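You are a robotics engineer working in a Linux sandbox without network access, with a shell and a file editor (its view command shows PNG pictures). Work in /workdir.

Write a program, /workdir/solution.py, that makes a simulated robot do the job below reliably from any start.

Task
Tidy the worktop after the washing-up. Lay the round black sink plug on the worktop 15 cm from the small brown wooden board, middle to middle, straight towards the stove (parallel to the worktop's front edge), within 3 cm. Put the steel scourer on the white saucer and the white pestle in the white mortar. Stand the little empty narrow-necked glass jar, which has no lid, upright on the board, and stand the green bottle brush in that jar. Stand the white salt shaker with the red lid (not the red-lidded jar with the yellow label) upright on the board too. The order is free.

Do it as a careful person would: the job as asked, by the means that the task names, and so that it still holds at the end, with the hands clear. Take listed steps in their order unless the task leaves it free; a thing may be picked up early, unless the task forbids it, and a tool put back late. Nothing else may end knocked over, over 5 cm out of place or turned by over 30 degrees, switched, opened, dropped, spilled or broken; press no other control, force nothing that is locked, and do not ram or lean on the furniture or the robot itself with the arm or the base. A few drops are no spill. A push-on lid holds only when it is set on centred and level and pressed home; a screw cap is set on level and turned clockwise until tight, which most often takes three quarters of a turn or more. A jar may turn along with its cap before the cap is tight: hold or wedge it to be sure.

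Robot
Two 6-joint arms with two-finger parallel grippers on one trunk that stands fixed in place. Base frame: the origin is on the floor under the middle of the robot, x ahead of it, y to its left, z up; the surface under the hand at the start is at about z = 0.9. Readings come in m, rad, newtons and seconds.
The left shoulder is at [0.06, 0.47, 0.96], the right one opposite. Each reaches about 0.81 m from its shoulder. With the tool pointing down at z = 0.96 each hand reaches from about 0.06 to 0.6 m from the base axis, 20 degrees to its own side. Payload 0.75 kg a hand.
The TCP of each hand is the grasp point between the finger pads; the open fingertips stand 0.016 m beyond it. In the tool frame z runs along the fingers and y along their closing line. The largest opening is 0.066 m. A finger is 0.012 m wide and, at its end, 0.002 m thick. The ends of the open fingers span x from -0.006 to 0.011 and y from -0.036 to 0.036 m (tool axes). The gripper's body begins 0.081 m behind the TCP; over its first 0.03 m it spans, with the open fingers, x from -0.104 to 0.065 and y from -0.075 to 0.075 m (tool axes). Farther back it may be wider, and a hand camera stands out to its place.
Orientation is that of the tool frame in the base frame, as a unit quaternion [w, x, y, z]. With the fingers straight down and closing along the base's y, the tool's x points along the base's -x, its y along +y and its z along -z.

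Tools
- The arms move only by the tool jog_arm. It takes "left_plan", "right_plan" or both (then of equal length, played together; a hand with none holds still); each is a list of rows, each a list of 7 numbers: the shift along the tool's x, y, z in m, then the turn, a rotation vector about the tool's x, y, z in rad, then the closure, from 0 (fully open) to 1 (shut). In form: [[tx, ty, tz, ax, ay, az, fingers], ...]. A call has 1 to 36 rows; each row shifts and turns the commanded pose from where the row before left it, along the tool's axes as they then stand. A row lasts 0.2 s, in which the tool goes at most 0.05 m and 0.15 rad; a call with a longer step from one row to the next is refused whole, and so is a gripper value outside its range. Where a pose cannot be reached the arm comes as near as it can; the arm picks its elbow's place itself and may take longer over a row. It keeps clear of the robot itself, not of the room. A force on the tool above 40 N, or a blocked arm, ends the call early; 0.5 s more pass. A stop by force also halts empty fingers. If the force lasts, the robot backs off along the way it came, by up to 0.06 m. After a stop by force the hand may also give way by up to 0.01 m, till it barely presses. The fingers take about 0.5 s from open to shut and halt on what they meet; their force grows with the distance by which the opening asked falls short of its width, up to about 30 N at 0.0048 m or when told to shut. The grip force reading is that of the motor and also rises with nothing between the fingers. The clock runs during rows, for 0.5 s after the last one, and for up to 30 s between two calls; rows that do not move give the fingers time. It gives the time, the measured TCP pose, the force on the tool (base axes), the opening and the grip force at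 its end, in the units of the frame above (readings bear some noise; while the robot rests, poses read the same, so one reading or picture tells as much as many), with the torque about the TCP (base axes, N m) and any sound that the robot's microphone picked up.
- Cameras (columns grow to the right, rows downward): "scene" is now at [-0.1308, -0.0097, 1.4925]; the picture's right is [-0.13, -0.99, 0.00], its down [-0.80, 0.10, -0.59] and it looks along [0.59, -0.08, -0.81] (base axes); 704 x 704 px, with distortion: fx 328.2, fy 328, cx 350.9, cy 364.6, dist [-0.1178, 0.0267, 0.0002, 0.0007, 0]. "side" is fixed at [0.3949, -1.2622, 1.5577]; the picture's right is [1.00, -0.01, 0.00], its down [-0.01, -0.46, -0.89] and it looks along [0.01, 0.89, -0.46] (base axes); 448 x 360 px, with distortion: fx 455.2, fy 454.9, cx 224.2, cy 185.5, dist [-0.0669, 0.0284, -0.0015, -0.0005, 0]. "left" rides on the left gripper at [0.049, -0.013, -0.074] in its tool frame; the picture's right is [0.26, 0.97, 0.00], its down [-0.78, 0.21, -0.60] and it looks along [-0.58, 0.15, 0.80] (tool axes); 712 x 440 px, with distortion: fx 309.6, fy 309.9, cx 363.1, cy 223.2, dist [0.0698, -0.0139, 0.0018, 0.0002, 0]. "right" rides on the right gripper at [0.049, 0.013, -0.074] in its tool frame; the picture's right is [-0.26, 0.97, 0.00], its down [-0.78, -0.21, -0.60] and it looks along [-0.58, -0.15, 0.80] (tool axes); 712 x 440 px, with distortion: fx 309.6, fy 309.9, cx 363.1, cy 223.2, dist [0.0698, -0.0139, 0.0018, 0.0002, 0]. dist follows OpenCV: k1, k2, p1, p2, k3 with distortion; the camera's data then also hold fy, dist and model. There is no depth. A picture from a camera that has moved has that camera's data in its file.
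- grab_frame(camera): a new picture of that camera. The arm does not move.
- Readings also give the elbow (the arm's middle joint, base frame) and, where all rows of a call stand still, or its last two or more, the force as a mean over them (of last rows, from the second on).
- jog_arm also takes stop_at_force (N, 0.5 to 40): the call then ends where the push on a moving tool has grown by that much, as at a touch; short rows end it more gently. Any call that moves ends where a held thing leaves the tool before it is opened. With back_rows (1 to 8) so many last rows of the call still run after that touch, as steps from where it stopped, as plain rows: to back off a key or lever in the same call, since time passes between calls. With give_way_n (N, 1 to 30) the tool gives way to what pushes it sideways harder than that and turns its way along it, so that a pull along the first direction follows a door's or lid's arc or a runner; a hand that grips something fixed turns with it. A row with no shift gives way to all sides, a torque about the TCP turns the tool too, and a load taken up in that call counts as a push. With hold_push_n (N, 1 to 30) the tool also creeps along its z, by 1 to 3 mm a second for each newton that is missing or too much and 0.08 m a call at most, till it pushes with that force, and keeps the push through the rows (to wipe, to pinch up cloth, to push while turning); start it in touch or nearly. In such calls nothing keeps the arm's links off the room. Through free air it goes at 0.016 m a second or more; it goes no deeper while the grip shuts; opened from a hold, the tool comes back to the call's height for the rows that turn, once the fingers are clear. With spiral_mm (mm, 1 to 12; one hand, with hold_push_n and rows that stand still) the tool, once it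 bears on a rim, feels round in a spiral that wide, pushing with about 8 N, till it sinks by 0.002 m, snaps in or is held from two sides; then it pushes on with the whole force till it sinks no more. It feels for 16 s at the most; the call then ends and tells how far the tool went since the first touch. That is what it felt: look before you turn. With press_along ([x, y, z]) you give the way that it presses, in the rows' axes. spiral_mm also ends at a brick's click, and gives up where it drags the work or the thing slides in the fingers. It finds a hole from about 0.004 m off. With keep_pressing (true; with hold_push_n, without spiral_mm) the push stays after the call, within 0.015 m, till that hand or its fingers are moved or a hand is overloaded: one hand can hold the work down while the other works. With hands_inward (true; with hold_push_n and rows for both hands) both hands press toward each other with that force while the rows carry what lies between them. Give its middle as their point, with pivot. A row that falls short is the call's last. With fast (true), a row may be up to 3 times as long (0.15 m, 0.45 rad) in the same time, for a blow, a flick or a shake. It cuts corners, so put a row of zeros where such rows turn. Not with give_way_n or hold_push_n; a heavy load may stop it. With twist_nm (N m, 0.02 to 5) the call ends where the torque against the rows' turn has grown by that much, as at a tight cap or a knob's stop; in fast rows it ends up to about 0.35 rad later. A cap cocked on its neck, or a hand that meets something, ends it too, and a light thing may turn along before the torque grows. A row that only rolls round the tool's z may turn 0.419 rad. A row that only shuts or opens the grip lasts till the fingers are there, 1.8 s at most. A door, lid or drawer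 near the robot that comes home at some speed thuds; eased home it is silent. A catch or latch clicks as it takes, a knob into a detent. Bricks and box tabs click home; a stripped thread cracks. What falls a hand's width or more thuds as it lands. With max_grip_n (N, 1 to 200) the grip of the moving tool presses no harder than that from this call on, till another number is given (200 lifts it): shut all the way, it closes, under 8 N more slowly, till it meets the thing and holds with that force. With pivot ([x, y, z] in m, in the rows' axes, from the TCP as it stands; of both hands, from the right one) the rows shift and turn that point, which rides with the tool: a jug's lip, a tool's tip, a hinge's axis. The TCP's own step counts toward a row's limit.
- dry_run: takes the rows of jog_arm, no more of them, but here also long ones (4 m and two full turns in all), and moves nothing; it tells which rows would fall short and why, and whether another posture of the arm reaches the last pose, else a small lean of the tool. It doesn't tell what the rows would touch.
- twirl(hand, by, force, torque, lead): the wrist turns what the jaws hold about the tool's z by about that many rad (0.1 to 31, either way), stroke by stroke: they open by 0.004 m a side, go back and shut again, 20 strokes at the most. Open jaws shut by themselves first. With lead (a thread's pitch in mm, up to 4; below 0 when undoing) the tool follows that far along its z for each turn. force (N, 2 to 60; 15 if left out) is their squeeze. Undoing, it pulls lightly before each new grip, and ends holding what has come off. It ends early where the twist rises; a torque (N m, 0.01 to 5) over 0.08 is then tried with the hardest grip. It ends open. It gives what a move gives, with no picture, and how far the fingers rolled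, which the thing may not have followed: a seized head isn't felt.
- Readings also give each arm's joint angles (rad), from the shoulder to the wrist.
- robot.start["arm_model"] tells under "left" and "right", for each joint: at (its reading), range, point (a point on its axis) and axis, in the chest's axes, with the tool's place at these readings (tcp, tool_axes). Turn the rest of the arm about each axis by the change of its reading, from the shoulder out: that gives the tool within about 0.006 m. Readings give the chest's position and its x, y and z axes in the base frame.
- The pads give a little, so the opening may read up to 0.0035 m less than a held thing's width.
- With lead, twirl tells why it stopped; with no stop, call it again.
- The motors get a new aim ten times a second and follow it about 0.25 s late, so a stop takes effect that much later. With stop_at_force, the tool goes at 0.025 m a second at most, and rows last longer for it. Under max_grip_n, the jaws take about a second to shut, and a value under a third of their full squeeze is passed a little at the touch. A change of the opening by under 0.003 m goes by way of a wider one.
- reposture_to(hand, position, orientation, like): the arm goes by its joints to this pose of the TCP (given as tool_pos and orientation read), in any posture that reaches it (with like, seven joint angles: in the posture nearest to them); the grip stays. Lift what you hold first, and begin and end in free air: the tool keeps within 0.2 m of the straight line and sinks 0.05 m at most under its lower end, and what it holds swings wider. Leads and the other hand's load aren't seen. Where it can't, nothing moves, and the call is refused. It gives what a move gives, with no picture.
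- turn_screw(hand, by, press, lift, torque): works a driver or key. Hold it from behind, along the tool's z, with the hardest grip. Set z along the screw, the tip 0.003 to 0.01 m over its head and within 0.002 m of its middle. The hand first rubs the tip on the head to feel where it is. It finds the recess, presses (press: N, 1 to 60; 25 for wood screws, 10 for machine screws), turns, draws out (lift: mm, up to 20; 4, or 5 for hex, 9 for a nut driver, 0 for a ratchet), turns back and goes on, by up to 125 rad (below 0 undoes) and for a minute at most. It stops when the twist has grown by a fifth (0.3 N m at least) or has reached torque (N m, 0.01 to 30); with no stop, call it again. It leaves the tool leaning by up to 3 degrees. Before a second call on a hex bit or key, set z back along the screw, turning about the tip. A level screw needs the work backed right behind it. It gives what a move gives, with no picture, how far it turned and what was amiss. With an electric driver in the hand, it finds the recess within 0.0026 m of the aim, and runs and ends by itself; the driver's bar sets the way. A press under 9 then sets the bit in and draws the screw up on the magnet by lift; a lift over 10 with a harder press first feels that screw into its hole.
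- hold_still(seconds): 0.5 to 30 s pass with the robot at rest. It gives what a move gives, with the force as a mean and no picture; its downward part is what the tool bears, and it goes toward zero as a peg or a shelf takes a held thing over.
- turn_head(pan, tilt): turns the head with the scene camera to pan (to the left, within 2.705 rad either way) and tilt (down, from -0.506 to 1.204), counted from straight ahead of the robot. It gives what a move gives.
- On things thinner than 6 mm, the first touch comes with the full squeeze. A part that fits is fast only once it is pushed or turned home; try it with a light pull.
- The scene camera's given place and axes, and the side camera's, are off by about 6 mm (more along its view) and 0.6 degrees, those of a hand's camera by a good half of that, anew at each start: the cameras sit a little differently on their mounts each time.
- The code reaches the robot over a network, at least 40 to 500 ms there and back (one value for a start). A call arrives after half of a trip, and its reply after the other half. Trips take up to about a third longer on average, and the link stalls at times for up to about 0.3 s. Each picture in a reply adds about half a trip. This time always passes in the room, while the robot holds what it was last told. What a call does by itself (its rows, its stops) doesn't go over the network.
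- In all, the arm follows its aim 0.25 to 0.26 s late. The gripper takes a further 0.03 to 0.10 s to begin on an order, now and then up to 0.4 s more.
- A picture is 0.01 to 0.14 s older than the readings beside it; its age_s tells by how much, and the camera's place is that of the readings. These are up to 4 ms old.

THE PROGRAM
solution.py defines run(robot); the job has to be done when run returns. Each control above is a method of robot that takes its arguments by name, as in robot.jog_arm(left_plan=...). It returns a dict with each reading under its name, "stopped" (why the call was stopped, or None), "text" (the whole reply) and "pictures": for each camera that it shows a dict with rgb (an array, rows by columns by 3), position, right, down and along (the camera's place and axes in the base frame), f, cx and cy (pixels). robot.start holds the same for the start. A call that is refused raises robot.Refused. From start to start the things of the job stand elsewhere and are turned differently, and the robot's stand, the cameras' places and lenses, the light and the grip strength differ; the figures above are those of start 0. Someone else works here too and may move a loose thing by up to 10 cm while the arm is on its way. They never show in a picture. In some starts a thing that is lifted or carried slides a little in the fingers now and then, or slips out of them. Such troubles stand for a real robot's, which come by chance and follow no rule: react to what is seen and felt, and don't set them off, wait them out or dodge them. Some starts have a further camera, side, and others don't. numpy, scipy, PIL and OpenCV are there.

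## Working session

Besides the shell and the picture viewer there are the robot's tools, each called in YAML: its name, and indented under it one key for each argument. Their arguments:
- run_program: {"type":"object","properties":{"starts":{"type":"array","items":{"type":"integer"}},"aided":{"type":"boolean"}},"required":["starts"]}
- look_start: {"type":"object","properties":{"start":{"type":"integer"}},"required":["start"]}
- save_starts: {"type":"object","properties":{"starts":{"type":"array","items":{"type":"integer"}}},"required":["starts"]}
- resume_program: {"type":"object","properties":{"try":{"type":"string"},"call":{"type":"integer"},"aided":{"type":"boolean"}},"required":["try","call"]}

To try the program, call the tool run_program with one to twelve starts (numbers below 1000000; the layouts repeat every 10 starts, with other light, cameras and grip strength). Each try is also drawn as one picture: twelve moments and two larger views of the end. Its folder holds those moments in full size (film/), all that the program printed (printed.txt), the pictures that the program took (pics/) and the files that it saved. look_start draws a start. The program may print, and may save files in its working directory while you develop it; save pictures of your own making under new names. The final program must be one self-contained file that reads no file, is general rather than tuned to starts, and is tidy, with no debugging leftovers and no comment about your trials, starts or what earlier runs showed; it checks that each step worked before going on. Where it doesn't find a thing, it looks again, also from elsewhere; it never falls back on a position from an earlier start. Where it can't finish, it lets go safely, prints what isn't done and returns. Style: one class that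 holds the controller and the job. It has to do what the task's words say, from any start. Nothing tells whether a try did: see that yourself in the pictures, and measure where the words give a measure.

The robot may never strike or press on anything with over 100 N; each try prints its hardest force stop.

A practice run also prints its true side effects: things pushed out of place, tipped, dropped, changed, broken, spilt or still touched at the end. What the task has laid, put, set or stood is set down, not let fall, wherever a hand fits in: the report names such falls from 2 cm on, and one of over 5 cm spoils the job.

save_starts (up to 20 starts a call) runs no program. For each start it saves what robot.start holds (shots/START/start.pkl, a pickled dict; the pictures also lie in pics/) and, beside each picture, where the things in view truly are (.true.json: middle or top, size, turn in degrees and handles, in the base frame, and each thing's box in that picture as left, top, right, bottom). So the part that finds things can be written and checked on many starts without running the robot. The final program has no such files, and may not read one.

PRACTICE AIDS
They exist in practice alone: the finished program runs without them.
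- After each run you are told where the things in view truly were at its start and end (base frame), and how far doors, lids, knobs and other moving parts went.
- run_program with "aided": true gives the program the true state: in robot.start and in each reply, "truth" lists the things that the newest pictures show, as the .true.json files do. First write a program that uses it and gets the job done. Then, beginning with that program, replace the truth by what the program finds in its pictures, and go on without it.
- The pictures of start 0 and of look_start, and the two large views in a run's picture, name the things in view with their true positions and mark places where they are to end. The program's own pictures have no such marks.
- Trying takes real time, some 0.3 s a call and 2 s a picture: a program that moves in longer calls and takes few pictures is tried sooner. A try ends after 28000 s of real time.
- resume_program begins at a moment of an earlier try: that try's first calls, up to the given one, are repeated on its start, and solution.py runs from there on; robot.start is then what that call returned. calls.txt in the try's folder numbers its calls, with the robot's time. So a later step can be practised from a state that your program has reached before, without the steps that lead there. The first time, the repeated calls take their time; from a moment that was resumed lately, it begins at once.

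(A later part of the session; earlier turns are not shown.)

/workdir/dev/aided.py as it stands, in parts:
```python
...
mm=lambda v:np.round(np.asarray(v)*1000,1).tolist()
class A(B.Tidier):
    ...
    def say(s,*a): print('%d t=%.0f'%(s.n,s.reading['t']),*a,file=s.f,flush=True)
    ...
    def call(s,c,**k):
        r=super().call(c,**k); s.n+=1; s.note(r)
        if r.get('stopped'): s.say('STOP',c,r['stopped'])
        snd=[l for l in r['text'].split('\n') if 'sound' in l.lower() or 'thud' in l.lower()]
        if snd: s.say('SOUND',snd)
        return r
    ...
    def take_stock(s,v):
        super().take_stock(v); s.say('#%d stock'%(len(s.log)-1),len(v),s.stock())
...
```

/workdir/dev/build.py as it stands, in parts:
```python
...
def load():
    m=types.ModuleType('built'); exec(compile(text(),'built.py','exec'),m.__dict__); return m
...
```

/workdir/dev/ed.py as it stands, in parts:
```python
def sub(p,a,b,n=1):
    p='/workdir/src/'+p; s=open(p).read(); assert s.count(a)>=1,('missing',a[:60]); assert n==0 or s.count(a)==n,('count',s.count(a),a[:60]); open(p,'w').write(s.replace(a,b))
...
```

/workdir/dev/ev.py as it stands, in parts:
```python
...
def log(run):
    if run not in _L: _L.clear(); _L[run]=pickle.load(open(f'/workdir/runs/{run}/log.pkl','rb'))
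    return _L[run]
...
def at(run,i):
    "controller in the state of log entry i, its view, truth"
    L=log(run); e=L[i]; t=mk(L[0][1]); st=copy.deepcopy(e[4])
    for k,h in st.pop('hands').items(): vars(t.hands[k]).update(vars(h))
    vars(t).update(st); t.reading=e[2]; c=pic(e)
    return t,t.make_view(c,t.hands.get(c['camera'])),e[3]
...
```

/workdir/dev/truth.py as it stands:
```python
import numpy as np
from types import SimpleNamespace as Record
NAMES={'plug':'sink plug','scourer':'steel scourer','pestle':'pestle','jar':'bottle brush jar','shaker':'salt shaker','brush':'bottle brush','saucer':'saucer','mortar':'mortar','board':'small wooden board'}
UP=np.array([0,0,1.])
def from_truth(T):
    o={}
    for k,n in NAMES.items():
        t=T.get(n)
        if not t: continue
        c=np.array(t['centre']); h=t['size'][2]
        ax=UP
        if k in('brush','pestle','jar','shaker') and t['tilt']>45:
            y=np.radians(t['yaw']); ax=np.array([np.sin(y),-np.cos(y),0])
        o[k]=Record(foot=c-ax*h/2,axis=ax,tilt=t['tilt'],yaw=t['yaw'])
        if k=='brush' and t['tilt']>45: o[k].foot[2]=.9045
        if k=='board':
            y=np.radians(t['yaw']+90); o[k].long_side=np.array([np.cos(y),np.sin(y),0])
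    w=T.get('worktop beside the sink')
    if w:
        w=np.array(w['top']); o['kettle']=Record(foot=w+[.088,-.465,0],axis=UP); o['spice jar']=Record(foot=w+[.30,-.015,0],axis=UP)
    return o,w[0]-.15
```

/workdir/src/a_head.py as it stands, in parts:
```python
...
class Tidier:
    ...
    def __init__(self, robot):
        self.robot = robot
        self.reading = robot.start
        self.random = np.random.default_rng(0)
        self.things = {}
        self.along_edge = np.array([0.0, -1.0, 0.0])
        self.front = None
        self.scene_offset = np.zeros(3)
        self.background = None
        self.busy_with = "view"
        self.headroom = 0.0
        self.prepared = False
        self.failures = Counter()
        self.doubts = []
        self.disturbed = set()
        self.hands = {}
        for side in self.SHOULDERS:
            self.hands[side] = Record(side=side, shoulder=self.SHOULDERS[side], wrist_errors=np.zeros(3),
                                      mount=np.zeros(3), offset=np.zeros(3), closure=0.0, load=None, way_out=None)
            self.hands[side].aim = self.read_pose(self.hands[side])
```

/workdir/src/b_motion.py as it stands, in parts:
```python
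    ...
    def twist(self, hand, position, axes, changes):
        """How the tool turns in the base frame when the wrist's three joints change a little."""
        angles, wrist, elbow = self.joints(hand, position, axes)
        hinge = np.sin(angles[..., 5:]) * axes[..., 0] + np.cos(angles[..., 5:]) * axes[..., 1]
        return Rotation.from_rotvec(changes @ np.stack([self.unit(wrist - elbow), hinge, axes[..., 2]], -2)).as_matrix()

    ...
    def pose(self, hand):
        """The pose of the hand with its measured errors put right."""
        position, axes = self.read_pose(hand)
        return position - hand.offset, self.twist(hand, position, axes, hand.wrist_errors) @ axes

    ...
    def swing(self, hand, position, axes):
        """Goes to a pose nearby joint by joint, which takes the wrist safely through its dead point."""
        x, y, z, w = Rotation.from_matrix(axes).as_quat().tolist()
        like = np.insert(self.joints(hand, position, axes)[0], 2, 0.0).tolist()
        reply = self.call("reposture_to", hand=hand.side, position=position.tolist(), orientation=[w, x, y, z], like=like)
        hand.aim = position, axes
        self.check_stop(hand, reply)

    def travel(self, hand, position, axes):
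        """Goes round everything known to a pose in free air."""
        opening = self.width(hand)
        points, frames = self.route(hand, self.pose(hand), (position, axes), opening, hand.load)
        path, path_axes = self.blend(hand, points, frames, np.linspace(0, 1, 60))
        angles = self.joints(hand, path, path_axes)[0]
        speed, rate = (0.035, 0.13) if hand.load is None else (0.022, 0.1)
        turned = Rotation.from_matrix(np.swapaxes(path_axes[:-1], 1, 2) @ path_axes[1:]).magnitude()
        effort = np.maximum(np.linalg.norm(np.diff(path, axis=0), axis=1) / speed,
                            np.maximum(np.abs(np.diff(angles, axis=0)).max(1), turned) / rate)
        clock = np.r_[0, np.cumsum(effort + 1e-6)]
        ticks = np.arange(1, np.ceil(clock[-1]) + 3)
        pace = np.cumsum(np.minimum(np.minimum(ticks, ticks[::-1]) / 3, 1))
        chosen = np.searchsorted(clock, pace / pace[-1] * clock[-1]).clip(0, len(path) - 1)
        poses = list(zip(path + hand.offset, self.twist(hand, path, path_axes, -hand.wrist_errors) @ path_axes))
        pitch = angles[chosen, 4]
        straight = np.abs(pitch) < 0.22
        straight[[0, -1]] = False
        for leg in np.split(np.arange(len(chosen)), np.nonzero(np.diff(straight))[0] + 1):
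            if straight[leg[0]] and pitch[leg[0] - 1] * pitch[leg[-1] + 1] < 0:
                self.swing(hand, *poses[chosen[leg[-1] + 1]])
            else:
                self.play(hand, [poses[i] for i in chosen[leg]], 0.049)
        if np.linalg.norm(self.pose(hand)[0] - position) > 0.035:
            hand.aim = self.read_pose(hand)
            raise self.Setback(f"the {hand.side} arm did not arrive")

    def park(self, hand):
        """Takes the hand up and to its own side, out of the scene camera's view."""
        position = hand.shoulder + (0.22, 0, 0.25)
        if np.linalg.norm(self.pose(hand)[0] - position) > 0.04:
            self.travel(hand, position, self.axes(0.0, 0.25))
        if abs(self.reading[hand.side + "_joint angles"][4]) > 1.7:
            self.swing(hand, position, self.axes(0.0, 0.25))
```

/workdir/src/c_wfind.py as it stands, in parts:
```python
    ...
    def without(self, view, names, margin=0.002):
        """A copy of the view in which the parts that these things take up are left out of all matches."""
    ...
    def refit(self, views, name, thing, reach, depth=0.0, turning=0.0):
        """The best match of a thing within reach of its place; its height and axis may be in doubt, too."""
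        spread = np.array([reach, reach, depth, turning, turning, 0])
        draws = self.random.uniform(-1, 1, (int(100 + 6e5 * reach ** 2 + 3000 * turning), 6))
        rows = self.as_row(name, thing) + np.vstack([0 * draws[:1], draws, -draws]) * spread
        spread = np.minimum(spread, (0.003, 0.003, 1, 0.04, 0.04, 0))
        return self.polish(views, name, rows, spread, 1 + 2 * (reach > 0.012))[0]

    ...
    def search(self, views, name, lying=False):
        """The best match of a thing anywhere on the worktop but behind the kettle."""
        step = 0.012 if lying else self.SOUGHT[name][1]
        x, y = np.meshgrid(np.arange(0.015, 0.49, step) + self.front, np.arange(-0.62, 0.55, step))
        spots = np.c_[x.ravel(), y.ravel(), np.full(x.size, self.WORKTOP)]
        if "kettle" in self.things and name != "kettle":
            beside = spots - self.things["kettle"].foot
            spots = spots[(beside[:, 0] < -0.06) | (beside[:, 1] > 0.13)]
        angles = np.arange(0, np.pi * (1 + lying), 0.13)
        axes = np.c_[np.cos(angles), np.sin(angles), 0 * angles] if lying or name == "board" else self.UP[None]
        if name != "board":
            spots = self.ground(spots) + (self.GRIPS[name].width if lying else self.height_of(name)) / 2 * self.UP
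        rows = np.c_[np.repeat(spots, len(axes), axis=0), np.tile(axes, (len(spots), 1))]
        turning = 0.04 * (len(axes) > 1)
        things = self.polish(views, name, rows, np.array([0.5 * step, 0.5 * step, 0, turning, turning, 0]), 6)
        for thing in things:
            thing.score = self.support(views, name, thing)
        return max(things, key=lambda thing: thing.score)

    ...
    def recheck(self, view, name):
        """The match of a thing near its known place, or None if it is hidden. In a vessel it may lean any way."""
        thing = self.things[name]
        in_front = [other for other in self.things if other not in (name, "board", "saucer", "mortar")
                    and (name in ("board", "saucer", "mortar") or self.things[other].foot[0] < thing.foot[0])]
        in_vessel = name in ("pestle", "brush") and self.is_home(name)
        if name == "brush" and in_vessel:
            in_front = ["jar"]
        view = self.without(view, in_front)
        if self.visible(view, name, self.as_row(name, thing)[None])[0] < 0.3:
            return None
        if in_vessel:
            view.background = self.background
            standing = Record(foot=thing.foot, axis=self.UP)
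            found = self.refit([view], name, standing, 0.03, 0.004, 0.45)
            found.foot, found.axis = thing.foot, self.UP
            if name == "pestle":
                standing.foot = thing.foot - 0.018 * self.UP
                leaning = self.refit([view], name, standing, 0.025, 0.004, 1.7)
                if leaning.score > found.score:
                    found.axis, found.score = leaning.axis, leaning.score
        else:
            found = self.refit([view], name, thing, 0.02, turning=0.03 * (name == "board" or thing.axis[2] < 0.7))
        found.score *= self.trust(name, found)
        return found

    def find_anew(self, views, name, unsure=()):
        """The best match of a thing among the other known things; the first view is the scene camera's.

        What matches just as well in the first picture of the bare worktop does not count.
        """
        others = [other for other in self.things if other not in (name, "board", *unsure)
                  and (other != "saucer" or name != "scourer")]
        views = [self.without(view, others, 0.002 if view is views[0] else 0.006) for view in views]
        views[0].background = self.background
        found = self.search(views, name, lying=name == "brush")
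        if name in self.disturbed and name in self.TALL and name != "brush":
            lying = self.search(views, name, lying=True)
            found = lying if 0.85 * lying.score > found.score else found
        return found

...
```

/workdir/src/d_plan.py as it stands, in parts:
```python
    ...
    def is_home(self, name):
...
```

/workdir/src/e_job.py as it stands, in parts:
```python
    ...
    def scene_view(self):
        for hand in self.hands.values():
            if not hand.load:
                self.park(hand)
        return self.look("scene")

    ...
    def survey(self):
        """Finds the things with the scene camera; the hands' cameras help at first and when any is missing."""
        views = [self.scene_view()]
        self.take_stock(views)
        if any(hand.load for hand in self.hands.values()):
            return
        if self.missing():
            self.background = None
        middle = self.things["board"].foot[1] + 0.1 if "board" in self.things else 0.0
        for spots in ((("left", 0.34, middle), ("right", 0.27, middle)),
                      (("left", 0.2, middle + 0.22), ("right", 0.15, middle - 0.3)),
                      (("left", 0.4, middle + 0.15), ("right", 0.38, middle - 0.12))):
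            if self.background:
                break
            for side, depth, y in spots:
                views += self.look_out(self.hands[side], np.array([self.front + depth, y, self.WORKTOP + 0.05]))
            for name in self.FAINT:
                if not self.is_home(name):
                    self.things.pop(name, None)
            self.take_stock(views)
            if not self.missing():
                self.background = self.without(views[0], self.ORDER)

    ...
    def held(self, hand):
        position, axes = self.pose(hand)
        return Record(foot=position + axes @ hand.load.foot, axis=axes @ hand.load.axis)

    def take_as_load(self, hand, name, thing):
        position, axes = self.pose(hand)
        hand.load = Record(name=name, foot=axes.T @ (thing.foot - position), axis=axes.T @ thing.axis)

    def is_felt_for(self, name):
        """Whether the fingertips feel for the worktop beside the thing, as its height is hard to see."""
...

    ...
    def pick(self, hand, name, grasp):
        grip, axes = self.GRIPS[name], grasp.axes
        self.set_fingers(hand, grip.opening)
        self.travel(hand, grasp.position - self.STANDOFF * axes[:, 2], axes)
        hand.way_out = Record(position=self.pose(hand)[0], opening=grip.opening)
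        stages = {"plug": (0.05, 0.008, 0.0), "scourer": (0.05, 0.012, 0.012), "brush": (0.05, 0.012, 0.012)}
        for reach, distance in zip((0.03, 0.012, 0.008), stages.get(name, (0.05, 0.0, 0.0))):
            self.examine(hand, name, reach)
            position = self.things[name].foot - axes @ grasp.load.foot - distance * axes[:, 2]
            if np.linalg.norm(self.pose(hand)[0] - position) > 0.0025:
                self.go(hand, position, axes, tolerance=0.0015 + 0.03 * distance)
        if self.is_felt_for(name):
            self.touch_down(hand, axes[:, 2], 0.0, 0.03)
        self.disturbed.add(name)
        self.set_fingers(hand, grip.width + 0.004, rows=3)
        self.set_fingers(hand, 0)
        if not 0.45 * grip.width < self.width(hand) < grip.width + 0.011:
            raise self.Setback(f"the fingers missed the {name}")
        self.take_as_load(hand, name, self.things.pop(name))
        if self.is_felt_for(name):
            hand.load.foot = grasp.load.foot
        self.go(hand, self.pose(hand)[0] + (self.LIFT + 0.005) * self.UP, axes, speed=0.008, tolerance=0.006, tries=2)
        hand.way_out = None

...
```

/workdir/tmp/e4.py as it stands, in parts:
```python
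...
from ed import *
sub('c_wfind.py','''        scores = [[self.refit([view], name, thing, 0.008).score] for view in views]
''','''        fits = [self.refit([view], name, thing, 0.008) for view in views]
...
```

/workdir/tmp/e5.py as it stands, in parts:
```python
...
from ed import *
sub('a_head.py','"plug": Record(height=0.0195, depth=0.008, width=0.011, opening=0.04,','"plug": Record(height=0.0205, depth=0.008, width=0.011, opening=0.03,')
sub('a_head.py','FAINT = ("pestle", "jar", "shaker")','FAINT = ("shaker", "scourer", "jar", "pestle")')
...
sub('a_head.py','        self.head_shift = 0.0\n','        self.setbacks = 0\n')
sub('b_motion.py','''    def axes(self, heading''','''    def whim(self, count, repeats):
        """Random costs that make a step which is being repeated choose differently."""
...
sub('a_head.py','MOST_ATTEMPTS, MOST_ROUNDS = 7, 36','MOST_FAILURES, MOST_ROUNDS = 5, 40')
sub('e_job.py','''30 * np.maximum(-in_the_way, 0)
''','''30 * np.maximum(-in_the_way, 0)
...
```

```bash
cd /workdir; cat dev/aided.py; cat dev/ed.py; cat dev/build.py; cat dev/ev.py
```

```text
import sys,pickle,time,traceback,copy,os; sys.path.insert(0,'/workdir/dev')
from geo import *; from truth import *; import build
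B=build.load()
mm=lambda v:np.round(np.asarray(v)*1000,1).tolist()
class A(B.Tidier):
    """logs only"""
    def __init__(s,robot):
        s.log=[]; s.T={}; s.f=open('dev.txt','w'); s.tag='start'; s.n=0; s.note(robot.start); super().__init__(robot)
        s.log.append(('start',{k:v for k,v in robot.start.items() if k!='pictures'},None,dict(s.T),None))
    def say(s,*a): print('%d t=%.0f'%(s.n,s.reading['t']),*a,file=s.f,flush=True)
    def note(s,r):
        for t in r.get('truth') or []: s.T[t['name']]=t
    def call(s,c,**k):
        r=super().call(c,**k); s.n+=1; s.note(r)
        if r.get('stopped'): s.say('STOP',c,r['stopped'])
        snd=[l for l in r['text'].split('\n') if 'sound' in l.lower() or 'thud' in l.lower()]
        if snd: s.say('SOUND',snd)
        return r
    def state(s): return copy.deepcopy({k:v for k,v in vars(s).items() if k in('things','front','along_edge','scene_offset','hands','doubts','disturbed','failures','background_','prepared')})
    def grab(s,cam):
        c=super().grab(cam); d={k:v for k,v in c.items() if k!='rgb'}; d['png']=cv2.imencode('.png',c['rgb'])[1]; d['camera']=cam; d['call']=s.n
        tag=[f.name for f in traceback.extract_stack() if f.name in('prepare','calibrate','survey','examine','check_place','sight_brush','verify','inspect_load','extra')][-1]
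        s.log.append((tag+' '+s.tag,d,{k:v for k,v in s.reading.items() if k not in('text','pictures','truth')},dict(s.T),s.state())); return c
    def err(s,n,thing):
        t=s.T.get(NAMES.get(n))
        if not t: return ''
        return np.round((thing.foot+thing.axis*t['size'][2]/2-t['centre'])*1000).astype(int).tolist()
    def stock(s): return ' '.join('%s%s:%.2f%s'%(n[:3],'*'*bool(n in s.ORDER and s.is_home(n)),getattr(t,'score',0),str(s.err(n,t)[:2]).replace(' ','')) for n,t in s.things.items())+' MISSING %s'%[n for n in s.SOUGHT if n not in s.things]
    def take_stock(s,v):
        super().take_stock(v); s.say('#%d stock'%(len(s.log)-1),len(v),s.stock())
    def prepare(s):
        super().prepare(); s.say('offset',mm(s.scene_offset),[(mm(h.mount),np.degrees(h.wrist_errors).round(1).tolist()) for h in s.hands.values()])
    def examine(s,hand,name,reach):
        try: super().examine(hand,name,reach)
        finally:
            th=s.things[name]; p,R=s.pose(hand); g=th.foot+s.GRIPS[name].height*th.axis
            s.say('#%d  examine'%(len(s.log)-1),name,'%.2f'%getattr(th,'score',0),'err',s.err(name,th),'in tool',mm(R.T@(g-p)))
    def pick(s,hand,name,grasp):
        s.tag=name; s.say('PICK',name,hand.side,'tilt %.2f cost %.1f'%(grasp.tilt,grasp.cost),mm(s.things[name].foot)); super().pick(hand,name,grasp); s.extra(hand,'picked')
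    def extra(s,hand,w):
        s.grab(hand.side); t=s.T.get(NAMES[s.tag],{}); s.say('#%d  '%(len(s.log)-1),w,'width',s.width(hand),'truth',t.get('centre'),t.get('tilt'),'err',s.err(s.tag,s.held(hand)) if hand.load else '')
    def put(s,hand,place):
        s.say('PUT',hand.load.name,place.final,'cost %.1f'%place.cost,mm(place.foot)); super().put(hand,place); s.extra(hand,'placed')
    def let_go(s,hand):
        s.extra(hand,'touch'); super().let_go(hand)
    def touch_down(s,hand,d,*most):
        P=[s.pose(hand)[0]@d]; F=[s.reading[hand.side+'_force']@d]; old=s.shift
        def sh(*a,**k): old(*a,**k); P.append(s.pose(hand)[0]@d); F.append(s.reading[hand.side+'_force']@d)
        s.shift=sh
        try: return super().touch_down(hand,d,*most)
        finally: del s.shift; s.say('   steps',mm(np.diff(P)),'F',np.round(F).astype(int).tolist())
    def sight_brush(s,hand,helper,r):
        super().sight_brush(hand,helper,r); b=s.held(hand); j=s.things['jar']; t=s.T['bottle brush']
        s.say('#%d  sight'%(len(s.log)-1),'tip-mouth',mm(b.foot-j.foot-[0,0,.092]),'axis',b.axis.round(3),'mid-jar',mm(b.foot+.095*b.axis-j.foot),'true',mm(np.array(t['centre'])-s.T['bottle brush jar']['centre']+[0,0,.046]),t['tilt'])
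    def recover(s):
        s.say('RECOVER'); super().recover()
def run(robot):
    a=A(robot); init=a.Setback.__init__
    def loud(e,m): a.say('SETBACK',m); init(e,m)
    a.Setback.__init__=loud
    try: a.work()
    except Exception: a.say(traceback.format_exc()); print('CRASH')
    finally: a.say('END cpu %.0f'%time.process_time()); pickle.dump(a.log,open('log.pkl','wb'))

class Faulty(A):
    """practice only: drops loads and falsifies remembered places, to exercise the recovery"""
    def __init__(s,robot,seed):
        s.rng=np.random.default_rng(seed); r=s.rng; kind=seed//1000
        s.drop=set(r.choice(s.ORDER,3,replace=False)) if kind%2 else set()
        s.move=set(r.choice(s.ORDER,4,replace=False)) if not kind%2 else set()
        s.movehost=set(r.choice(s.ORDER,3,replace=False)) if not kind%2 else set()
        if kind==3: s.drop={'jar','shaker','brush'}
        s.carry=None; super().__init__(robot); s.say('FAULTS',s.drop,s.move,s.movehost)
    def falsify(s,n):
        th=s.things[n]
        for _ in range(300):
            a=s.rng.uniform(0,6.28); m=s.rng.uniform(.03,.1)*np.array([np.cos(a),np.sin(a),0]); f=th.foot+m
            r=.075 if n=='board' else np.max(s.PROFILES[n],axis=0)[0]
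            P=f+(np.linspace(0,.19,8)[:,None]*th.axis if n=='brush' else 0*m[None])+.005*UP
            if s.gap_to_things(P[None],r,[n]+['board']*(n=='jar'))[0]>.005 and s.front+r<P[:,0].min() and P[:,0].max()<s.front+.44-r:
                th.foot=f; s.say('FAULT belief of',n,mm(m)); return True
    def next_plan(s,names):
        p=super().next_plan(names)
        if p is None: return p
        return s.spoil(p) or p
    def spoil(s,p):
        n=p.name; host=s.HOSTS.get(n,'board'); k=None
        if n in s.move: s.move.discard(n); k=n
        elif n in s.movehost and not any(s.is_home(o) for o in s.ORDER if o!='plug' and s.HOSTS.get(o,'board')==host): s.movehost.discard(n); k=host
        if k:
            was=s.things[k].foot
            if s.falsify(k):
                q=super().plan_for(n)
                if q: return q
                s.things[k].foot=was
    def plan_for(s,n):
        p=super().plan_for(n); s.movehost.discard('brush')
        return (s.spoil(p) or p) if p and n=='brush' else p
    def put(s,hand,place):
        if hand.load.name in s.drop: s.drop.discard(hand.load.name); s.carry=s.rng.uniform(.05,1)
        super().put(hand,place)
    def play(s,hand,poses,speed,**o):
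        if s.carry is None or not hand.load: return super().play(hand,poses,speed,**o)
        k=max(1,int(s.carry*len(poses))); s.carry=None; super().play(hand,poses[:k],speed,**o)
        s.say('FAULT drop',hand.load.name,mm(s.held(hand).foot)); s.set_fingers(hand,.066); s.set_fingers(hand,0); raise s.Setback('let fall for practice')
def run(robot):
    seed=int(os.getcwd().split('start')[-1].split('_')[0]); a=Faulty(robot,seed) if 1000<=seed<10000 else A(robot); init=a.Setback.__init__
    def loud(e,m): a.say('SETBACK',m); init(e,m)
    a.Setback.__init__=loud
    try: a.work()
    except Exception: a.say(traceback.format_exc()); print('CRASH')
    finally: a.say('END cpu %.0f'%time.process_time()); pickle.dump(a.log,open('log.pkl','wb'))
def sub(p,a,b,n=1):
    p='/workdir/src/'+p; s=open(p).read(); assert s.count(a)>=1,('missing',a[:60]); assert n==0 or s.count(a)==n,('count',s.count(a),a[:60]); open(p,'w').write(s.replace(a,b))
def meth(p,name,new):
    "replace a method"
    import re
    p='/workdir/src/'+p; s=open(p).read()
    m=re.search(r'^(    @\w+\n)?    def %s\(.*?(?=^    def |^    @|^    # ----|^def |\Z)'%name,s,re.S|re.M); assert m,name
    tail=m.group(0)[len(m.group(0).rstrip('\n')):]
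    open(p,'w').write(s[:m.start()]+(new.strip('\n')+tail if new else '')+s[m.end():])
import glob,sys,types
def text(): return ''.join(open(f).read() for f in sorted(glob.glob('/workdir/src/*.py')))
def load():
    m=types.ModuleType('built'); exec(compile(text(),'built.py','exec'),m.__dict__); return m
if __name__=='__main__': open(sys.argv[1],'w').write(text())
import sys,time,glob,copy; sys.path.insert(0,'/workdir/dev')
from geo import *; from data import shot; from truth import *; import build; from sheet import sheet
B=build.load()
def mk(d): return B.Tidier(Record(start=d))
_L={}
def log(run):
    if run not in _L: _L.clear(); _L[run]=pickle.load(open(f'/workdir/runs/{run}/log.pkl','rb'))
    return _L[run]
def pic(e): c=dict(e[1]); c['rgb']=cv2.imdecode(c['png'],1); return c
def at(run,i):
    "controller in the state of log entry i, its view, truth"
    L=log(run); e=L[i]; t=mk(L[0][1]); st=copy.deepcopy(e[4])
    for k,h in st.pop('hands').items(): vars(t.hands[k]).update(vars(h))
    vars(t).update(st); t.reading=e[2]; c=pic(e)
    return t,t.make_view(c,t.hands.get(c['camera'])),e[3]
def err(n,thing,T):
    t=T[NAMES[n]]; return np.round((thing.foot+thing.axis*t['size'][2]/2-t['centre'])*1000).astype(int).tolist()
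def outline(t,v,name,thing,im,col=(0,255,0),k=1,off=(0,0)):
    foot=np.float32(thing.foot)[None]
    if name=='board':
        ax=np.float32(thing.long_side)[None]; fr=np.float32(np.stack([ax,np.cross(UP,ax),0*ax+UP],1)); P,S,W=t.board_outline(np.einsum("nij,nj->ni", fr, v.position - foot))
    else:
        fr,d,h=t.own_axes(v,foot,np.float32(thing.axis)[None]); P,S,W=t.round_outline(name,d,h)
    P=(foot[:,None]+P@fr)[0]; u,w=t.project(v,P)
    for a,b,c in zip(u,w,W[0]):
        if c>0.25 and abs(a)<5000 and abs(b)<5000: cv2.circle(im,(int(((a-off[0]+.5)*k-.5)*16),int(((b-off[1]+.5)*k-.5)*16)),14,col,-1,cv2.LINE_AA,4)
def show(t,v,things={},k=None,box=None,mask=False):
    if box is None: box=(170,230,610,470) if v.rgb.shape[0]==704 else (0,0,712,440)
    k=k or 712/(box[2]-box[0]); im=v.rgb.copy()
    if mask: im[v.free==0]//=2
    im=cv2.resize(im[box[1]:box[3],box[0]:box[2]],None,fx=k,fy=k,interpolation=cv2.INTER_CUBIC)
    for n,th in (things.items() if isinstance(things,dict) else things): outline(t,v,n,th,im,k=k,off=box[:2])
    return im
if __name__=='__main__':
    ims=[];lab=[]
    for a in sys.argv[3:]:
        run,idx=a.split(':')
        for i in map(int,idx.split(',')):
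            t,v,T=at(run,i); L=log(run); ims.append(show(t,v,L[min(i+1,len(L)-1)][4]['things'] if sys.argv[2]=='o' else {})); lab.append(f'{run} {i} {L[i][0]}')
    sheet(ims,lab,'/workdir/tmp/s.png',int(sys.argv[1]))
```

```bash
cd /workdir && cp -r src tmp/src_before_fixes && cat > tmp/q1.py <<'E'
import sys; sys.path.insert(0,'/workdir/dev')
import json,glob,numpy as np
from truth import NAMES
R={}
for s in range(40):
    T={}
    for f in glob.glob(f'/workdir/shots/{s}/pics/*.true.json')+glob.glob(f'/workdir/shots/{s}/*.true.json'):
        d=json.load(open(f)); d=d if isinstance(d,list) else d.get('things',d)
        for t in d: T[t['name']]=t
    if s==0: print({k:v.get('centre') for k,v in T.items()})
    k=T.get(NAMES['kettle'])
    if not k: continue
    for n,t in T.items():
        if 'centre' in t: R.setdefault(n,[]).append(np.array(t['centre'])-k['centre'])
for n,v in R.items(): v=np.array(v); print(n,len(v),v.min(0).round(2),v.max(0).round(2))
E
python3 tmp/q1.py
```

```text
{'sink plug': [0.306, 0.024, 0.912], 'worktop beside the sink': None, 'steel scourer': [0.462, -0.029, 0.915], 'saucer': [0.361, 0.176, 0.91], 'pestle': [0.594, -0.138, 0.962], 'mortar': [0.567, 0.239, 0.933], 'bottle brush jar': [0.645, -0.201, 0.946], 'small wooden board': [0.398, -0.204, 0.906], 'bottle brush': [0.339, -0.44, 0.907], 'soap bottle': None, 'salt shaker': [0.595, -0.079, 0.956], 'salt shaker lid': [0.595, -0.079, 1.004], 'kettle lid': [0.475, -0.539, 1.143], 'electric kettle': [0.457, -0.562, 1.036], 'pint glass': [0.505, 0.575, 0.804], 'kettle base': [0.478, -0.535, 0.911]}Traceback (most recent call last):
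  File "/workdir/tmp/q1.py", line 11, in <module>
    k=T.get(NAMES['kettle'])
            ~~~~~^^^^^^^^^^
KeyError: 'kettle'
```

```bash
cd /workdir && sed -i "s/T.get(NAMES\['kettle'\])/T.get('kettle base')/; s/if 'centre' in t:/if t.get('centre'):/; /if s==0/d" tmp/q1.py && python3 tmp/q1.py
```

```text
sink plug 13 [-0.17  0.51  0.  ] [-0.14  0.56  0.  ]
steel scourer 13 [-0.06  0.51  0.  ] [-0.02  0.56  0.  ]
saucer 13 [-0.16  0.71 -0.  ] [-0.12  0.76 -0.  ]
pestle 13 [0.04 0.4  0.05] [0.12 0.66 0.05]
mortar 13 [0.05 0.66 0.02] [0.14 0.82 0.02]
bottle brush jar 13 [0.01 0.31 0.03] [0.17 0.59 0.03]
small wooden board 13 [-0.12  0.33 -0.01] [-0.08  0.39 -0.01]
bottle brush 13 [-0.14  0.09 -0.  ] [-0.14  0.1  -0.  ]
salt shaker 13 [0.06 0.46 0.04] [0.18 0.54 0.04]
salt shaker lid 4 [0.12 0.46 0.09] [0.17 0.48 0.09]
kettle lid 13 [-0.   -0.    0.23] [-0.   -0.    0.23]
electric kettle 13 [-0.02 -0.03  0.12] [-0.02 -0.03  0.12]
pint glass 2 [ 0.03  1.11 -0.11] [ 0.03  1.11 -0.11]
kettle base 13 [0. 0. 0.] [0. 0. 0.]
big saucepan lid 9 [-0.08 -0.19  0.02] [-0.08 -0.19  0.02]
kettle switch 11 [-0.07 -0.09  0.03] [-0.07 -0.09  0.03]
```

View /workdir/start0/pics/000_scene.png

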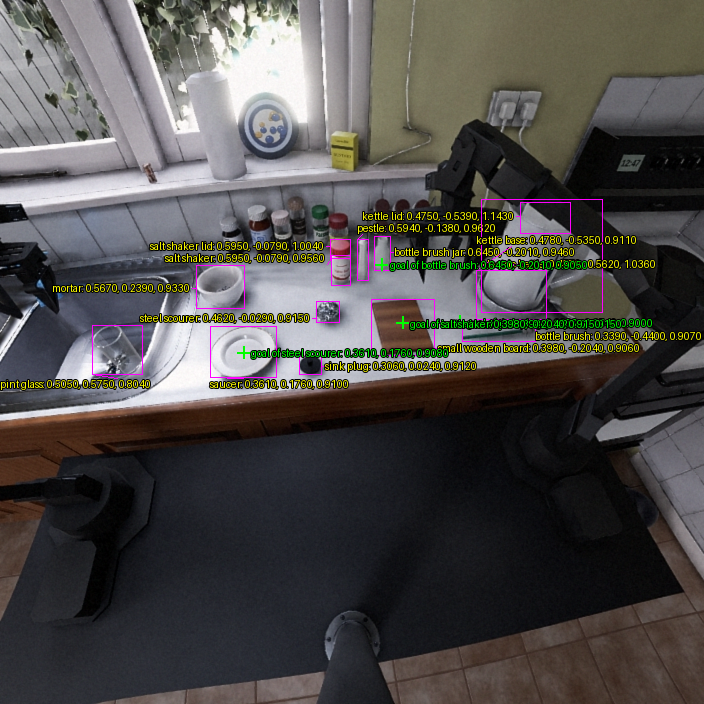

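```bash
cd /workdir && cat > tmp/e1.py <<'E'
import sys; sys.path.insert(0,'/workdir/dev')
from ed import *
# A
sub('b_motion.py','''    def travel(self, hand, position, axes):''','''    def sag(self, hand, position):
        """About how far a moving arm hangs below its aim."""
        return 0.042 * np.linalg.norm((position - hand.shoulder)[..., :2], axis=-1, keepdims=True) * self.UP

    def is_near(self, hand, position):
        return np.linalg.norm(self.pose(hand)[0] - position - 0.5 * self.sag(hand, position)) < 0.04

    def travel(self, hand, position, axes):''')
sub('b_motion.py','''        poses = list(zip(path + hand.offset, self.twist(hand, path, path_axes, -hand.wrist_errors) @ path_axes))
''','''        poses = list(zip(path + hand.offset + self.sag(hand, path),
                         self.twist(hand, path, path_axes, -hand.wrist_errors) @ path_axes))
''')
sub('b_motion.py','''        if np.linalg.norm(self.pose(hand)[0] - position) > 0.035:
            hand.aim''','''        if not self.is_near(hand, position):
            hand.aim''')
sub('b_motion.py','''        if np.linalg.norm(self.pose(hand)[0] - position) > 0.04:
            self.travel''','''        if not self.is_near(hand, position):
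            self.travel''')
sub('b_motion.py','''        reply = self.call("reposture_to", hand=hand.side, position=position.tolist(), orientation=[w, x, y, z], like=like)
''','''        reply = self.call("reposture_to", hand=hand.side, position=position.tolist(), orientation=[w, x, y, z],
                          like=like)
''')
# B
sub('a_head.py','''        self.background = None
''','''        self.scene = None
        self.background = None
        self.backdrops = {}
''')
sub('a_head.py','''        self.disturbed = set()
''','')
sub('e_job.py','''        self.disturbed.add(name)
''','''        self.backdrops[name] = self.without(self.scene, [name], 0.012)
''')
sub('e_job.py','''        views = [self.scene_view()]
        self.take_stock(views)
''','''        self.scene = self.scene_view()
        views = [self.scene]
        self.take_stock(views)
''')
sub('e_job.py','''                if not self.is_home(name):
                    self.things.pop(name, None)
''','''                if name not in self.backdrops:
                    self.things.pop(name, None)
''')
sub('c_wfind.py','''        """The best match of a thing anywhere on the worktop but behind the kettle."""''','''        """The best match of a thing anywhere on the worktop between the sink and the kettle."""''')
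sub('c_wfind.py','''            spots = spots[(beside[:, 0] < -0.06) | (beside[:, 1] > 0.13)]
''','''            spots = spots[((beside[:, 0] < -0.06) | (beside[:, 1] > 0.13)) & (beside[:, 1] < 0.9 - 0.07 * lying)]
''')
sub('c_wfind.py','''        What matches just as well in the first picture of the bare worktop does not count.
''','''        What matches just as well in a picture from when the thing was elsewhere does not count.
''')
sub('c_wfind.py','''        views[0].background = self.background
''','''        views[0].background = self.backdrops.get(name, self.background)
''')
sub('c_wfind.py','''name in self.disturbed and''','''name in self.backdrops and''')
sub('c_wfind.py','''            view.background = self.background
''','''            view.background = self.backdrops.get(name)
''')
E
python3 tmp/e1.py && grep -n "disturbed" src/*.py dev/aided.py | cut -c1-120; cat dev/t21.py; ls runs | tail -30 | tr '\n' ' '
```

```text
dev/aided.py:19:    def state(s): return copy.deepcopy({k:v for k,v in vars(s).items() if k in('things','front','along_e
# replay of surveys with the background from the first one
from ev import *
def stock(t,T): return ' '.join('%s%s:%.2f%s'%(n[:3],'*'*bool(n in t.ORDER and t.is_home(n)),h.score,str(err(n,h,T)[:2]).replace(' ','') if n in NAMES else '') for n,h in t.things.items())+str(t.missing())
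for a in sys.argv[1:]:
    run,idx=a.split(':'); L=log(run)
    def fix(t):
        for h in t.things.values():
            if not hasattr(h,'score'): h.score=0.
    t0,v0,_=at(run,7); t0.things=L[10][4]['things']; bg=t0.without(v0,t0.things)
    for i in map(int,idx.split(',')):
        t,v,T=at(run,i); fix(t); t.background=bg; c=time.time(); t.take_stock([v]); print(i,stock(t,T),'%.1f'%(time.time()-c))
010_start3 010_start4 010_start5 010_start6 011_start12 011_start14 011_start15 011_start26 011_start8 011_start9 012_start100 012_start101 012_start102 012_start103 012_start104 012_start105 012_start106 012_start107 012_start108 012_start109 012_start112 012_start113 013_start1001 013_start1004 013_start2000 013_start2003 013_start2005 013_start2009 013_start3006 013_start3008 
```

```bash
cd /workdir && cat > tmp/e2.py <<'E'
import sys; sys.path.insert(0,'/workdir/dev')
from ed import *
sub('a_head.py','''        self.doubts = []
''','''        self.doubts = []
        self.disturbed = set()
''')
sub('e_job.py','''        self.backdrops[name] = self.without(self.scene, [name], 0.012)
''','''        self.disturbed.add(name)
''')
sub('e_job.py','''        self.take_as_load(hand, name, self.things.pop(name))
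''','''        self.backdrops[name] = self.without(self.scene, [name], 0.012)
        self.take_as_load(hand, name, self.things.pop(name))
''')
sub('c_wfind.py','''name in self.backdrops and''','''name in self.disturbed and''')
sub('../dev/aided.py',"""def sight_brush(s,hand,helper,r):
        super().sight_brush(hand,helper,r); b=s.held(hand); j=s.things['jar']; t=s.T['bottle brush']
        s.say('#%d  sight'%(len(s.log)-1),'tip-mouth',mm(b.foot-j.foot-[0,0,.092]),'axis',b.axis.round(3),'mid-jar',mm(b.foot+.095*b.axis-j.foot),'true',mm(np.array(t['centre'])-s.T['bottle brush jar']['centre']+[0,0,.046]),t['tilt'])""",
"""def sight_brush(s,hand,helper,*r):
        super().sight_brush(hand,helper,*r); b=s.held(hand); j=s.things['jar']; t=s.T.get('bottle brush')
        s.say('#%d  sight'%(len(s.log)-1),'tip-mouth',mm(b.foot-j.foot-[0,0,.092]),'axis',b.axis.round(3),'mid-jar',mm(b.foot+.095*b.axis-j.foot),*(('true',mm(np.array(t['centre'])-s.T['bottle brush jar']['centre']+[0,0,.046]),t['tilt']) if t else ()))""")
E
python3 tmp/e2.py; grep -h "examine" runs/011*/dev.txt runs/012*/dev.txt | awk '{print $5,$6}' | python3 -c "
import sys,collections,numpy as np
D=collections.defaultdict(list)
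for l in sys.stdin:
    n,s=l.split(); D[n].append(float(s))
for n,v in D.items():
    v=np.array(v); k=len(v)//3*3; print(n,len(v),'first',np.sort(v[:k:3])[[0,1,2,len(v)//6]],'second',np.sort(v[1:k:3])[[0,1,2,len(v)//6]],'third',np.sort(v[2:k:3])[[0,1,2,len(v)//6]])
"; tail -22 runs/013_start2003/dev.txt | cut -c1-260
```

```text
scourer 54 first [0.85 0.85 0.87 0.89] second [0.77 0.79 0.8  0.84] third [0.54 0.57 0.57 0.72]
plug 54 first [0.66 0.71 0.71 0.77] second [0.67 0.67 0.69 0.74] third [0.46 0.46 0.47 0.61]
pestle 60 first [0.56 0.66 0.69 0.79] second [0.5  0.57 0.59 0.69] third [0.44 0.51 0.53 0.63]
shaker 54 first [0.33 0.39 0.44 0.56] second [0.49 0.5  0.5  0.57] third [0.33 0.34 0.35 0.4 ]
jar 54 first [0.37 0.38 0.4  0.51] second [0.36 0.38 0.39 0.49] third [0.35 0.37 0.38 0.44]
brush 54 first [0.35 0.35 0.36 0.49] second [0.35 0.35 0.4  0.5 ] third [0.3  0.31 0.4  0.46]
396 t=486 PUT jar True cost 0.2 [407.8, 108.6, 912.0]
414 t=508    steps [0.1, 0.6, -0.4, 2.9, 2.9, -0.4, -0.1, 1.0, -0.2, -0.8, 0.3, 0.0, 4.7] F [4, 3, 2, 1, 1, 2, 0, 0, 0, -2, -3, -4, -4, 3]
415 t=508 #89   touch width 0.0391 truth [0.417, 0.099, 0.959] 2 err [-9, 11, 8]
419 t=514 #90   placed width 0.066 truth [0.417, 0.097, 0.958] 0 err 
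421 t=519 #91 stock 1 boa:0.40[-23,0] ket:0.48 spi:0.56 sau:0.65[5,2] mor:0.43[13,2] sco*:0.58[4,-1] plu*:0.94[4,1] pes*:0.64[17,7] sha*:0.41[-23,-5] jar*:0.41[9,1] MISSING ['brush']
427 t=539 #93 stock 3 boa:0.57[8,-1] ket:0.48 spi:0.56 sau:0.65[5,1] mor:0.43[14,2] sco*:0.58[4,-1] plu:0.94[4,1] pes*:0.68[17,7] sha*:0.43[9,0] jar*:0.41[9,1] MISSING ['brush']
433 t=553 #95 stock 5 boa:0.54[7,3] ket:0.48 spi:0.56 sau:0.65[5,2] mor:0.43[13,2] sco*:0.58[4,-1] plu:0.94[4,1] pes*:0.68[17,7] sha*:0.43[8,0] jar*:0.41[9,1] MISSING ['brush']
439 t=573 #97 stock 7 boa:0.54[7,3] ket:0.48 spi:0.56 sau:0.65[5,2] mor:0.43[14,2] sco*:0.58[4,-1] plu:0.94[4,1] pes*:0.68[17,7] sha*:0.43[8,0] jar*:0.41[9,1] MISSING ['brush']
439 t=573 PICK plug right tilt 0.40 cost 0.1 [454.3, -46.0, 900.0]
442 t=586 #98  examine plug 0.80 err [6, 1, 0] in tool [-15.8, -2.4, 101.3]
445 t=588 #99  examine plug 0.80 err [3, 2, 1] in tool [1.4, 3.1, 56.6]
448 t=591 #100  examine plug 0.67 err [2, 3, 2] in tool [0.1, 1.5, 13.7]
454 t=597 #101   picked width 0.0105 truth [0.449, -0.045, 0.935] 1 err [2, 1, 1]
454 t=597 PUT plug True cost 0.1 [479.5, -39.3, 900.0]
471 t=613    steps [3.3, 3.5, 0.9, 3.2, 3.4, 2.3, 3.1, 3.2, 0.2, 0.2, 0.1, -0.3, -0.1] F [-7, -7, -5, -6, -7, -6, -5, -6, -6, -13, -16, -18, -18, 1]
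472 t=613 #103   touch width 0.0105 truth [0.48, -0.04, 0.912] 0 err [1, 2, 1]
476 t=618 #104   placed width 0.051 truth [0.48, -0.04, 0.912] 0 err 
478 t=623 #105 stock 1 boa:0.57[7,3] ket:0.48 spi:0.56 sau:0.66[5,2] mor:0.43[13,2] sco*:0.59[4,-1] pes*:0.66[17,7] sha*:0.43[9,0] jar*:0.41[9,1] plu*:1.00[4,1] MISSING ['brush']
485 t=641 #107 stock 3 boa:0.57[7,3] ket:0.48 spi:0.56 sau:0.66[5,2] mor:0.43[13,2] sco*:0.59[4,-1] pes*:0.65[17,7] sha*:0.43[9,0] jar*:0.41[9,1] plu*:1.00[4,1] MISSING ['brush']
491 t=655 #109 stock 5 boa:0.57[7,3] ket:0.48 spi:0.56 sau:0.66[5,2] mor:0.43[13,2] sco*:0.59[4,-1] pes*:0.66[17,7] sha*:0.43[8,0] jar*:0.41[9,1] plu*:1.00[4,1] MISSING ['brush']
497 t=674 #111 stock 7 boa:0.57[7,3] ket:0.48 spi:0.56 sau:0.66[5,2] mor:0.43[13,2] sco*:0.59[4,-1] pes*:0.66[17,7] sha*:0.43[9,1] jar*:0.41[9,1] plu*:1.00[4,1] MISSING ['brush']
497 t=674 END cpu 105
```

```bash
cd /workdir && cat > dev/t35.py <<'E'
# replay of the examine looks: shift and score with the wide reach
from ev import *
import collections
D=collections.defaultdict(list)
for run in sys.argv[1:]:
    L=log(run); k=0
    for i,e in enumerate(L):
        if not e[0].startswith('examine'): k=0; continue
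        t,v,T=at(run,i); n=e[0].split()[1]; kn=t.things[n]
        f=t.refit([v],n,kn,0.03,depth=0.0 if t.is_felt_for(n) else 0.007,turning=0.05*(kn.axis[2]<0.7))
        D[n,k].append((np.linalg.norm(f.foot-kn.foot)*1000,f.score,run[-3:],i)); k+=1
for key in sorted(D):
    v=D[key]; print(key,[(round(a),r,i) for a,b,r,i in sorted(v,reverse=True)[:3]],np.round(sorted(b for a,b,r,i in v)[:2],2))
E
cd dev && time python3 t35.py $(cd ../runs; ls -d 011* 012*)
```

```text
('brush', 0) [(24, 'rt8', 50), (19, 't12', 54), (18, 't14', 50)] [0.35 0.35]
('brush', 1) [(9, 'rt9', 51), (8, '102', 51), (8, 'rt8', 51)] [0.35 0.35]
('brush', 2) [(6, '112', 52), (6, '102', 52), (6, '104', 52)] [0.3  0.31]
('jar', 0) [(15, '103', 34), (15, '107', 42), (10, '108', 42)] [0.34 0.37]
('jar', 1) [(3, 't14', 35), (2, 'rt9', 43), (2, '101', 43)] [0.38 0.39]
('jar', 2) [(8, '103', 36), (8, '113', 44), (7, 't15', 49)] [0.35 0.37]
('pestle', 0) [(27, '104', 26), (18, '113', 26), (18, '102', 26)] [0.55 0.65]
('pestle', 1) [(8, 'rt8', 27), (7, '103', 27), (6, 't12', 27)] [0.51 0.57]
('pestle', 2) [(9, 't12', 28), (6, 't14', 28), (6, '101', 28)] [0.44 0.51]
('plug', 0) [(17, 't12', 18), (17, '102', 18), (12, '100', 18)] [0.66 0.71]
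('plug', 1) [(4, '103', 19), (3, '104', 19), (3, 't14', 19)] [0.67 0.67]
('plug', 2) [(4, '104', 20), (3, '112', 20), (3, 't14', 20)] [0.46 0.46]
('scourer', 0) [(17, 't15', 10), (12, '103', 10), (9, '109', 10)] [0.85 0.85]
('scourer', 1) [(3, '101', 11), (3, '104', 11), (3, 'rt8', 11)] [0.77 0.79]
('scourer', 2) [(11, '100', 12), (8, '102', 12), (8, '109', 12)] [0.54 0.57]
('shaker', 0) [(37, 't12', 34), (33, '105', 42), (22, '113', 34)] [0.39 0.43]
('shaker', 1) [(6, '105', 43), (3, '100', 42), (3, '108', 35)] [0.49 0.5 ]
('shaker', 2) [(4, '105', 44), (3, 'rt9', 36), (3, '113', 36)] [0.33 0.34]
real	0m41.503s
user	0m41.278s
sys	0m0.859s
```

```bash
cd /workdir && cat > dev/t36.py <<'E'
from ev import *
for run in sys.argv[1:]:
    L=log(run); T=L[-1][3]; p=T.get('pestle'); m=T.get('mortar'); st=L[-1][4]['things']
    d=np.array(p['centre'])-m['centre']; f=st.get('pestle'); b=st.get('brush')
    print(run,np.round(np.hypot(*d[:2])*1000),p['centre'][2],p.get('tilt'),'fit',f and (round(f.score,2),f.axis.round(2)),'brush',b and round(b.score,2),T['bottle brush'].get('tilt'))
E
cd dev && python3 t36.py $(cd ../runs; ls -d 011* 012* 013*)
```

```text
011_start12 12.0 0.974 0 fit (0.56, array([-0.25, -0.09,  0.96])) brush 0.0 4
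011_start14 16.0 0.974 0 fit (0.66, array([0., 0., 1.])) brush 0.0 1
011_start15 3.0 0.974 0 fit (0.61, array([0., 0., 1.])) brush 0.0 1
011_start26 15.0 0.974 0 fit (0.62, array([0., 0., 1.])) brush 0.0 4
011_start8 14.0 0.954 58 fit (0.73, array([0., 0., 1.])) brush 0.0 5
011_start9 14.0 0.954 57 fit (0.34, array([-0.17, -0.86,  0.49])) brush 0.0 6
012_start100 2.0 0.974 0 fit (0.64, array([-0.14, -0.05,  0.99])) brush 0.0 6
012_start101 3.0 0.974 0 fit (0.53, array([0., 0., 1.])) brush 0.0 5
012_start102 14.0 0.954 58 fit (0.62, array([-0.4 , -0.76,  0.51])) brush 0.0 5
012_start103 13.0 0.974 0 fit (0.49, array([0., 0., 1.])) brush 0.0 4
012_start104 19.0 0.974 0 fit (0.63, array([0., 0., 1.])) brush 0.0 7
012_start105 9.0 0.974 0 fit (0.58, array([0., 0., 1.])) brush 0.0 0
012_start106 6.0 0.974 0 fit (0.62, array([0., 0., 1.])) brush 0.0 2
012_start107 5.0 0.974 0 fit (0.53, array([0., 0., 1.])) brush 0.0 6
012_start108 11.0 0.974 0 fit (0.34, array([0., 0., 1.])) brush 0.0 8
012_start109 4.0 0.974 0 fit (0.49, array([0., 0., 1.])) brush 0.0 0
012_start112 6.0 0.974 0 fit (0.65, array([0., 0., 1.])) brush 0.0 4
012_start113 4.0 0.974 0 fit (0.49, array([0., 0., 1.])) brush 0.0 1
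013_start1001 14.0 0.954 58 fit (0.64, array([-1.  ,  0.08,  0.  ])) brush 0.68 2
013_start1004 149.0 0.914 93 fit (0.59, array([-0.,  1.,  0.])) brush 0.89 89
013_start2000 14.0 0.954 58 fit (0.65, array([-0.79,  0.4 ,  0.47])) brush 0.92 89
013_start2003 6.0 0.974 0 fit (0.66, array([0., 0., 1.])) brush None 12
013_start2005 4.0 0.974 0 fit (0.58, array([0., 0., 1.])) brush 0.0 0
013_start2009 16.0 0.954 57 fit (0.55, array([-0.46, -0.75,  0.48])) brush 0.0 8
013_start3006 13.0 0.974 0 fit (0.54, array([0., 0., 1.])) brush 0.0 5
013_start3008 15.0 0.954 57 fit (0.66, array([-0.03, -0.83,  0.55])) brush 0.0 7
```

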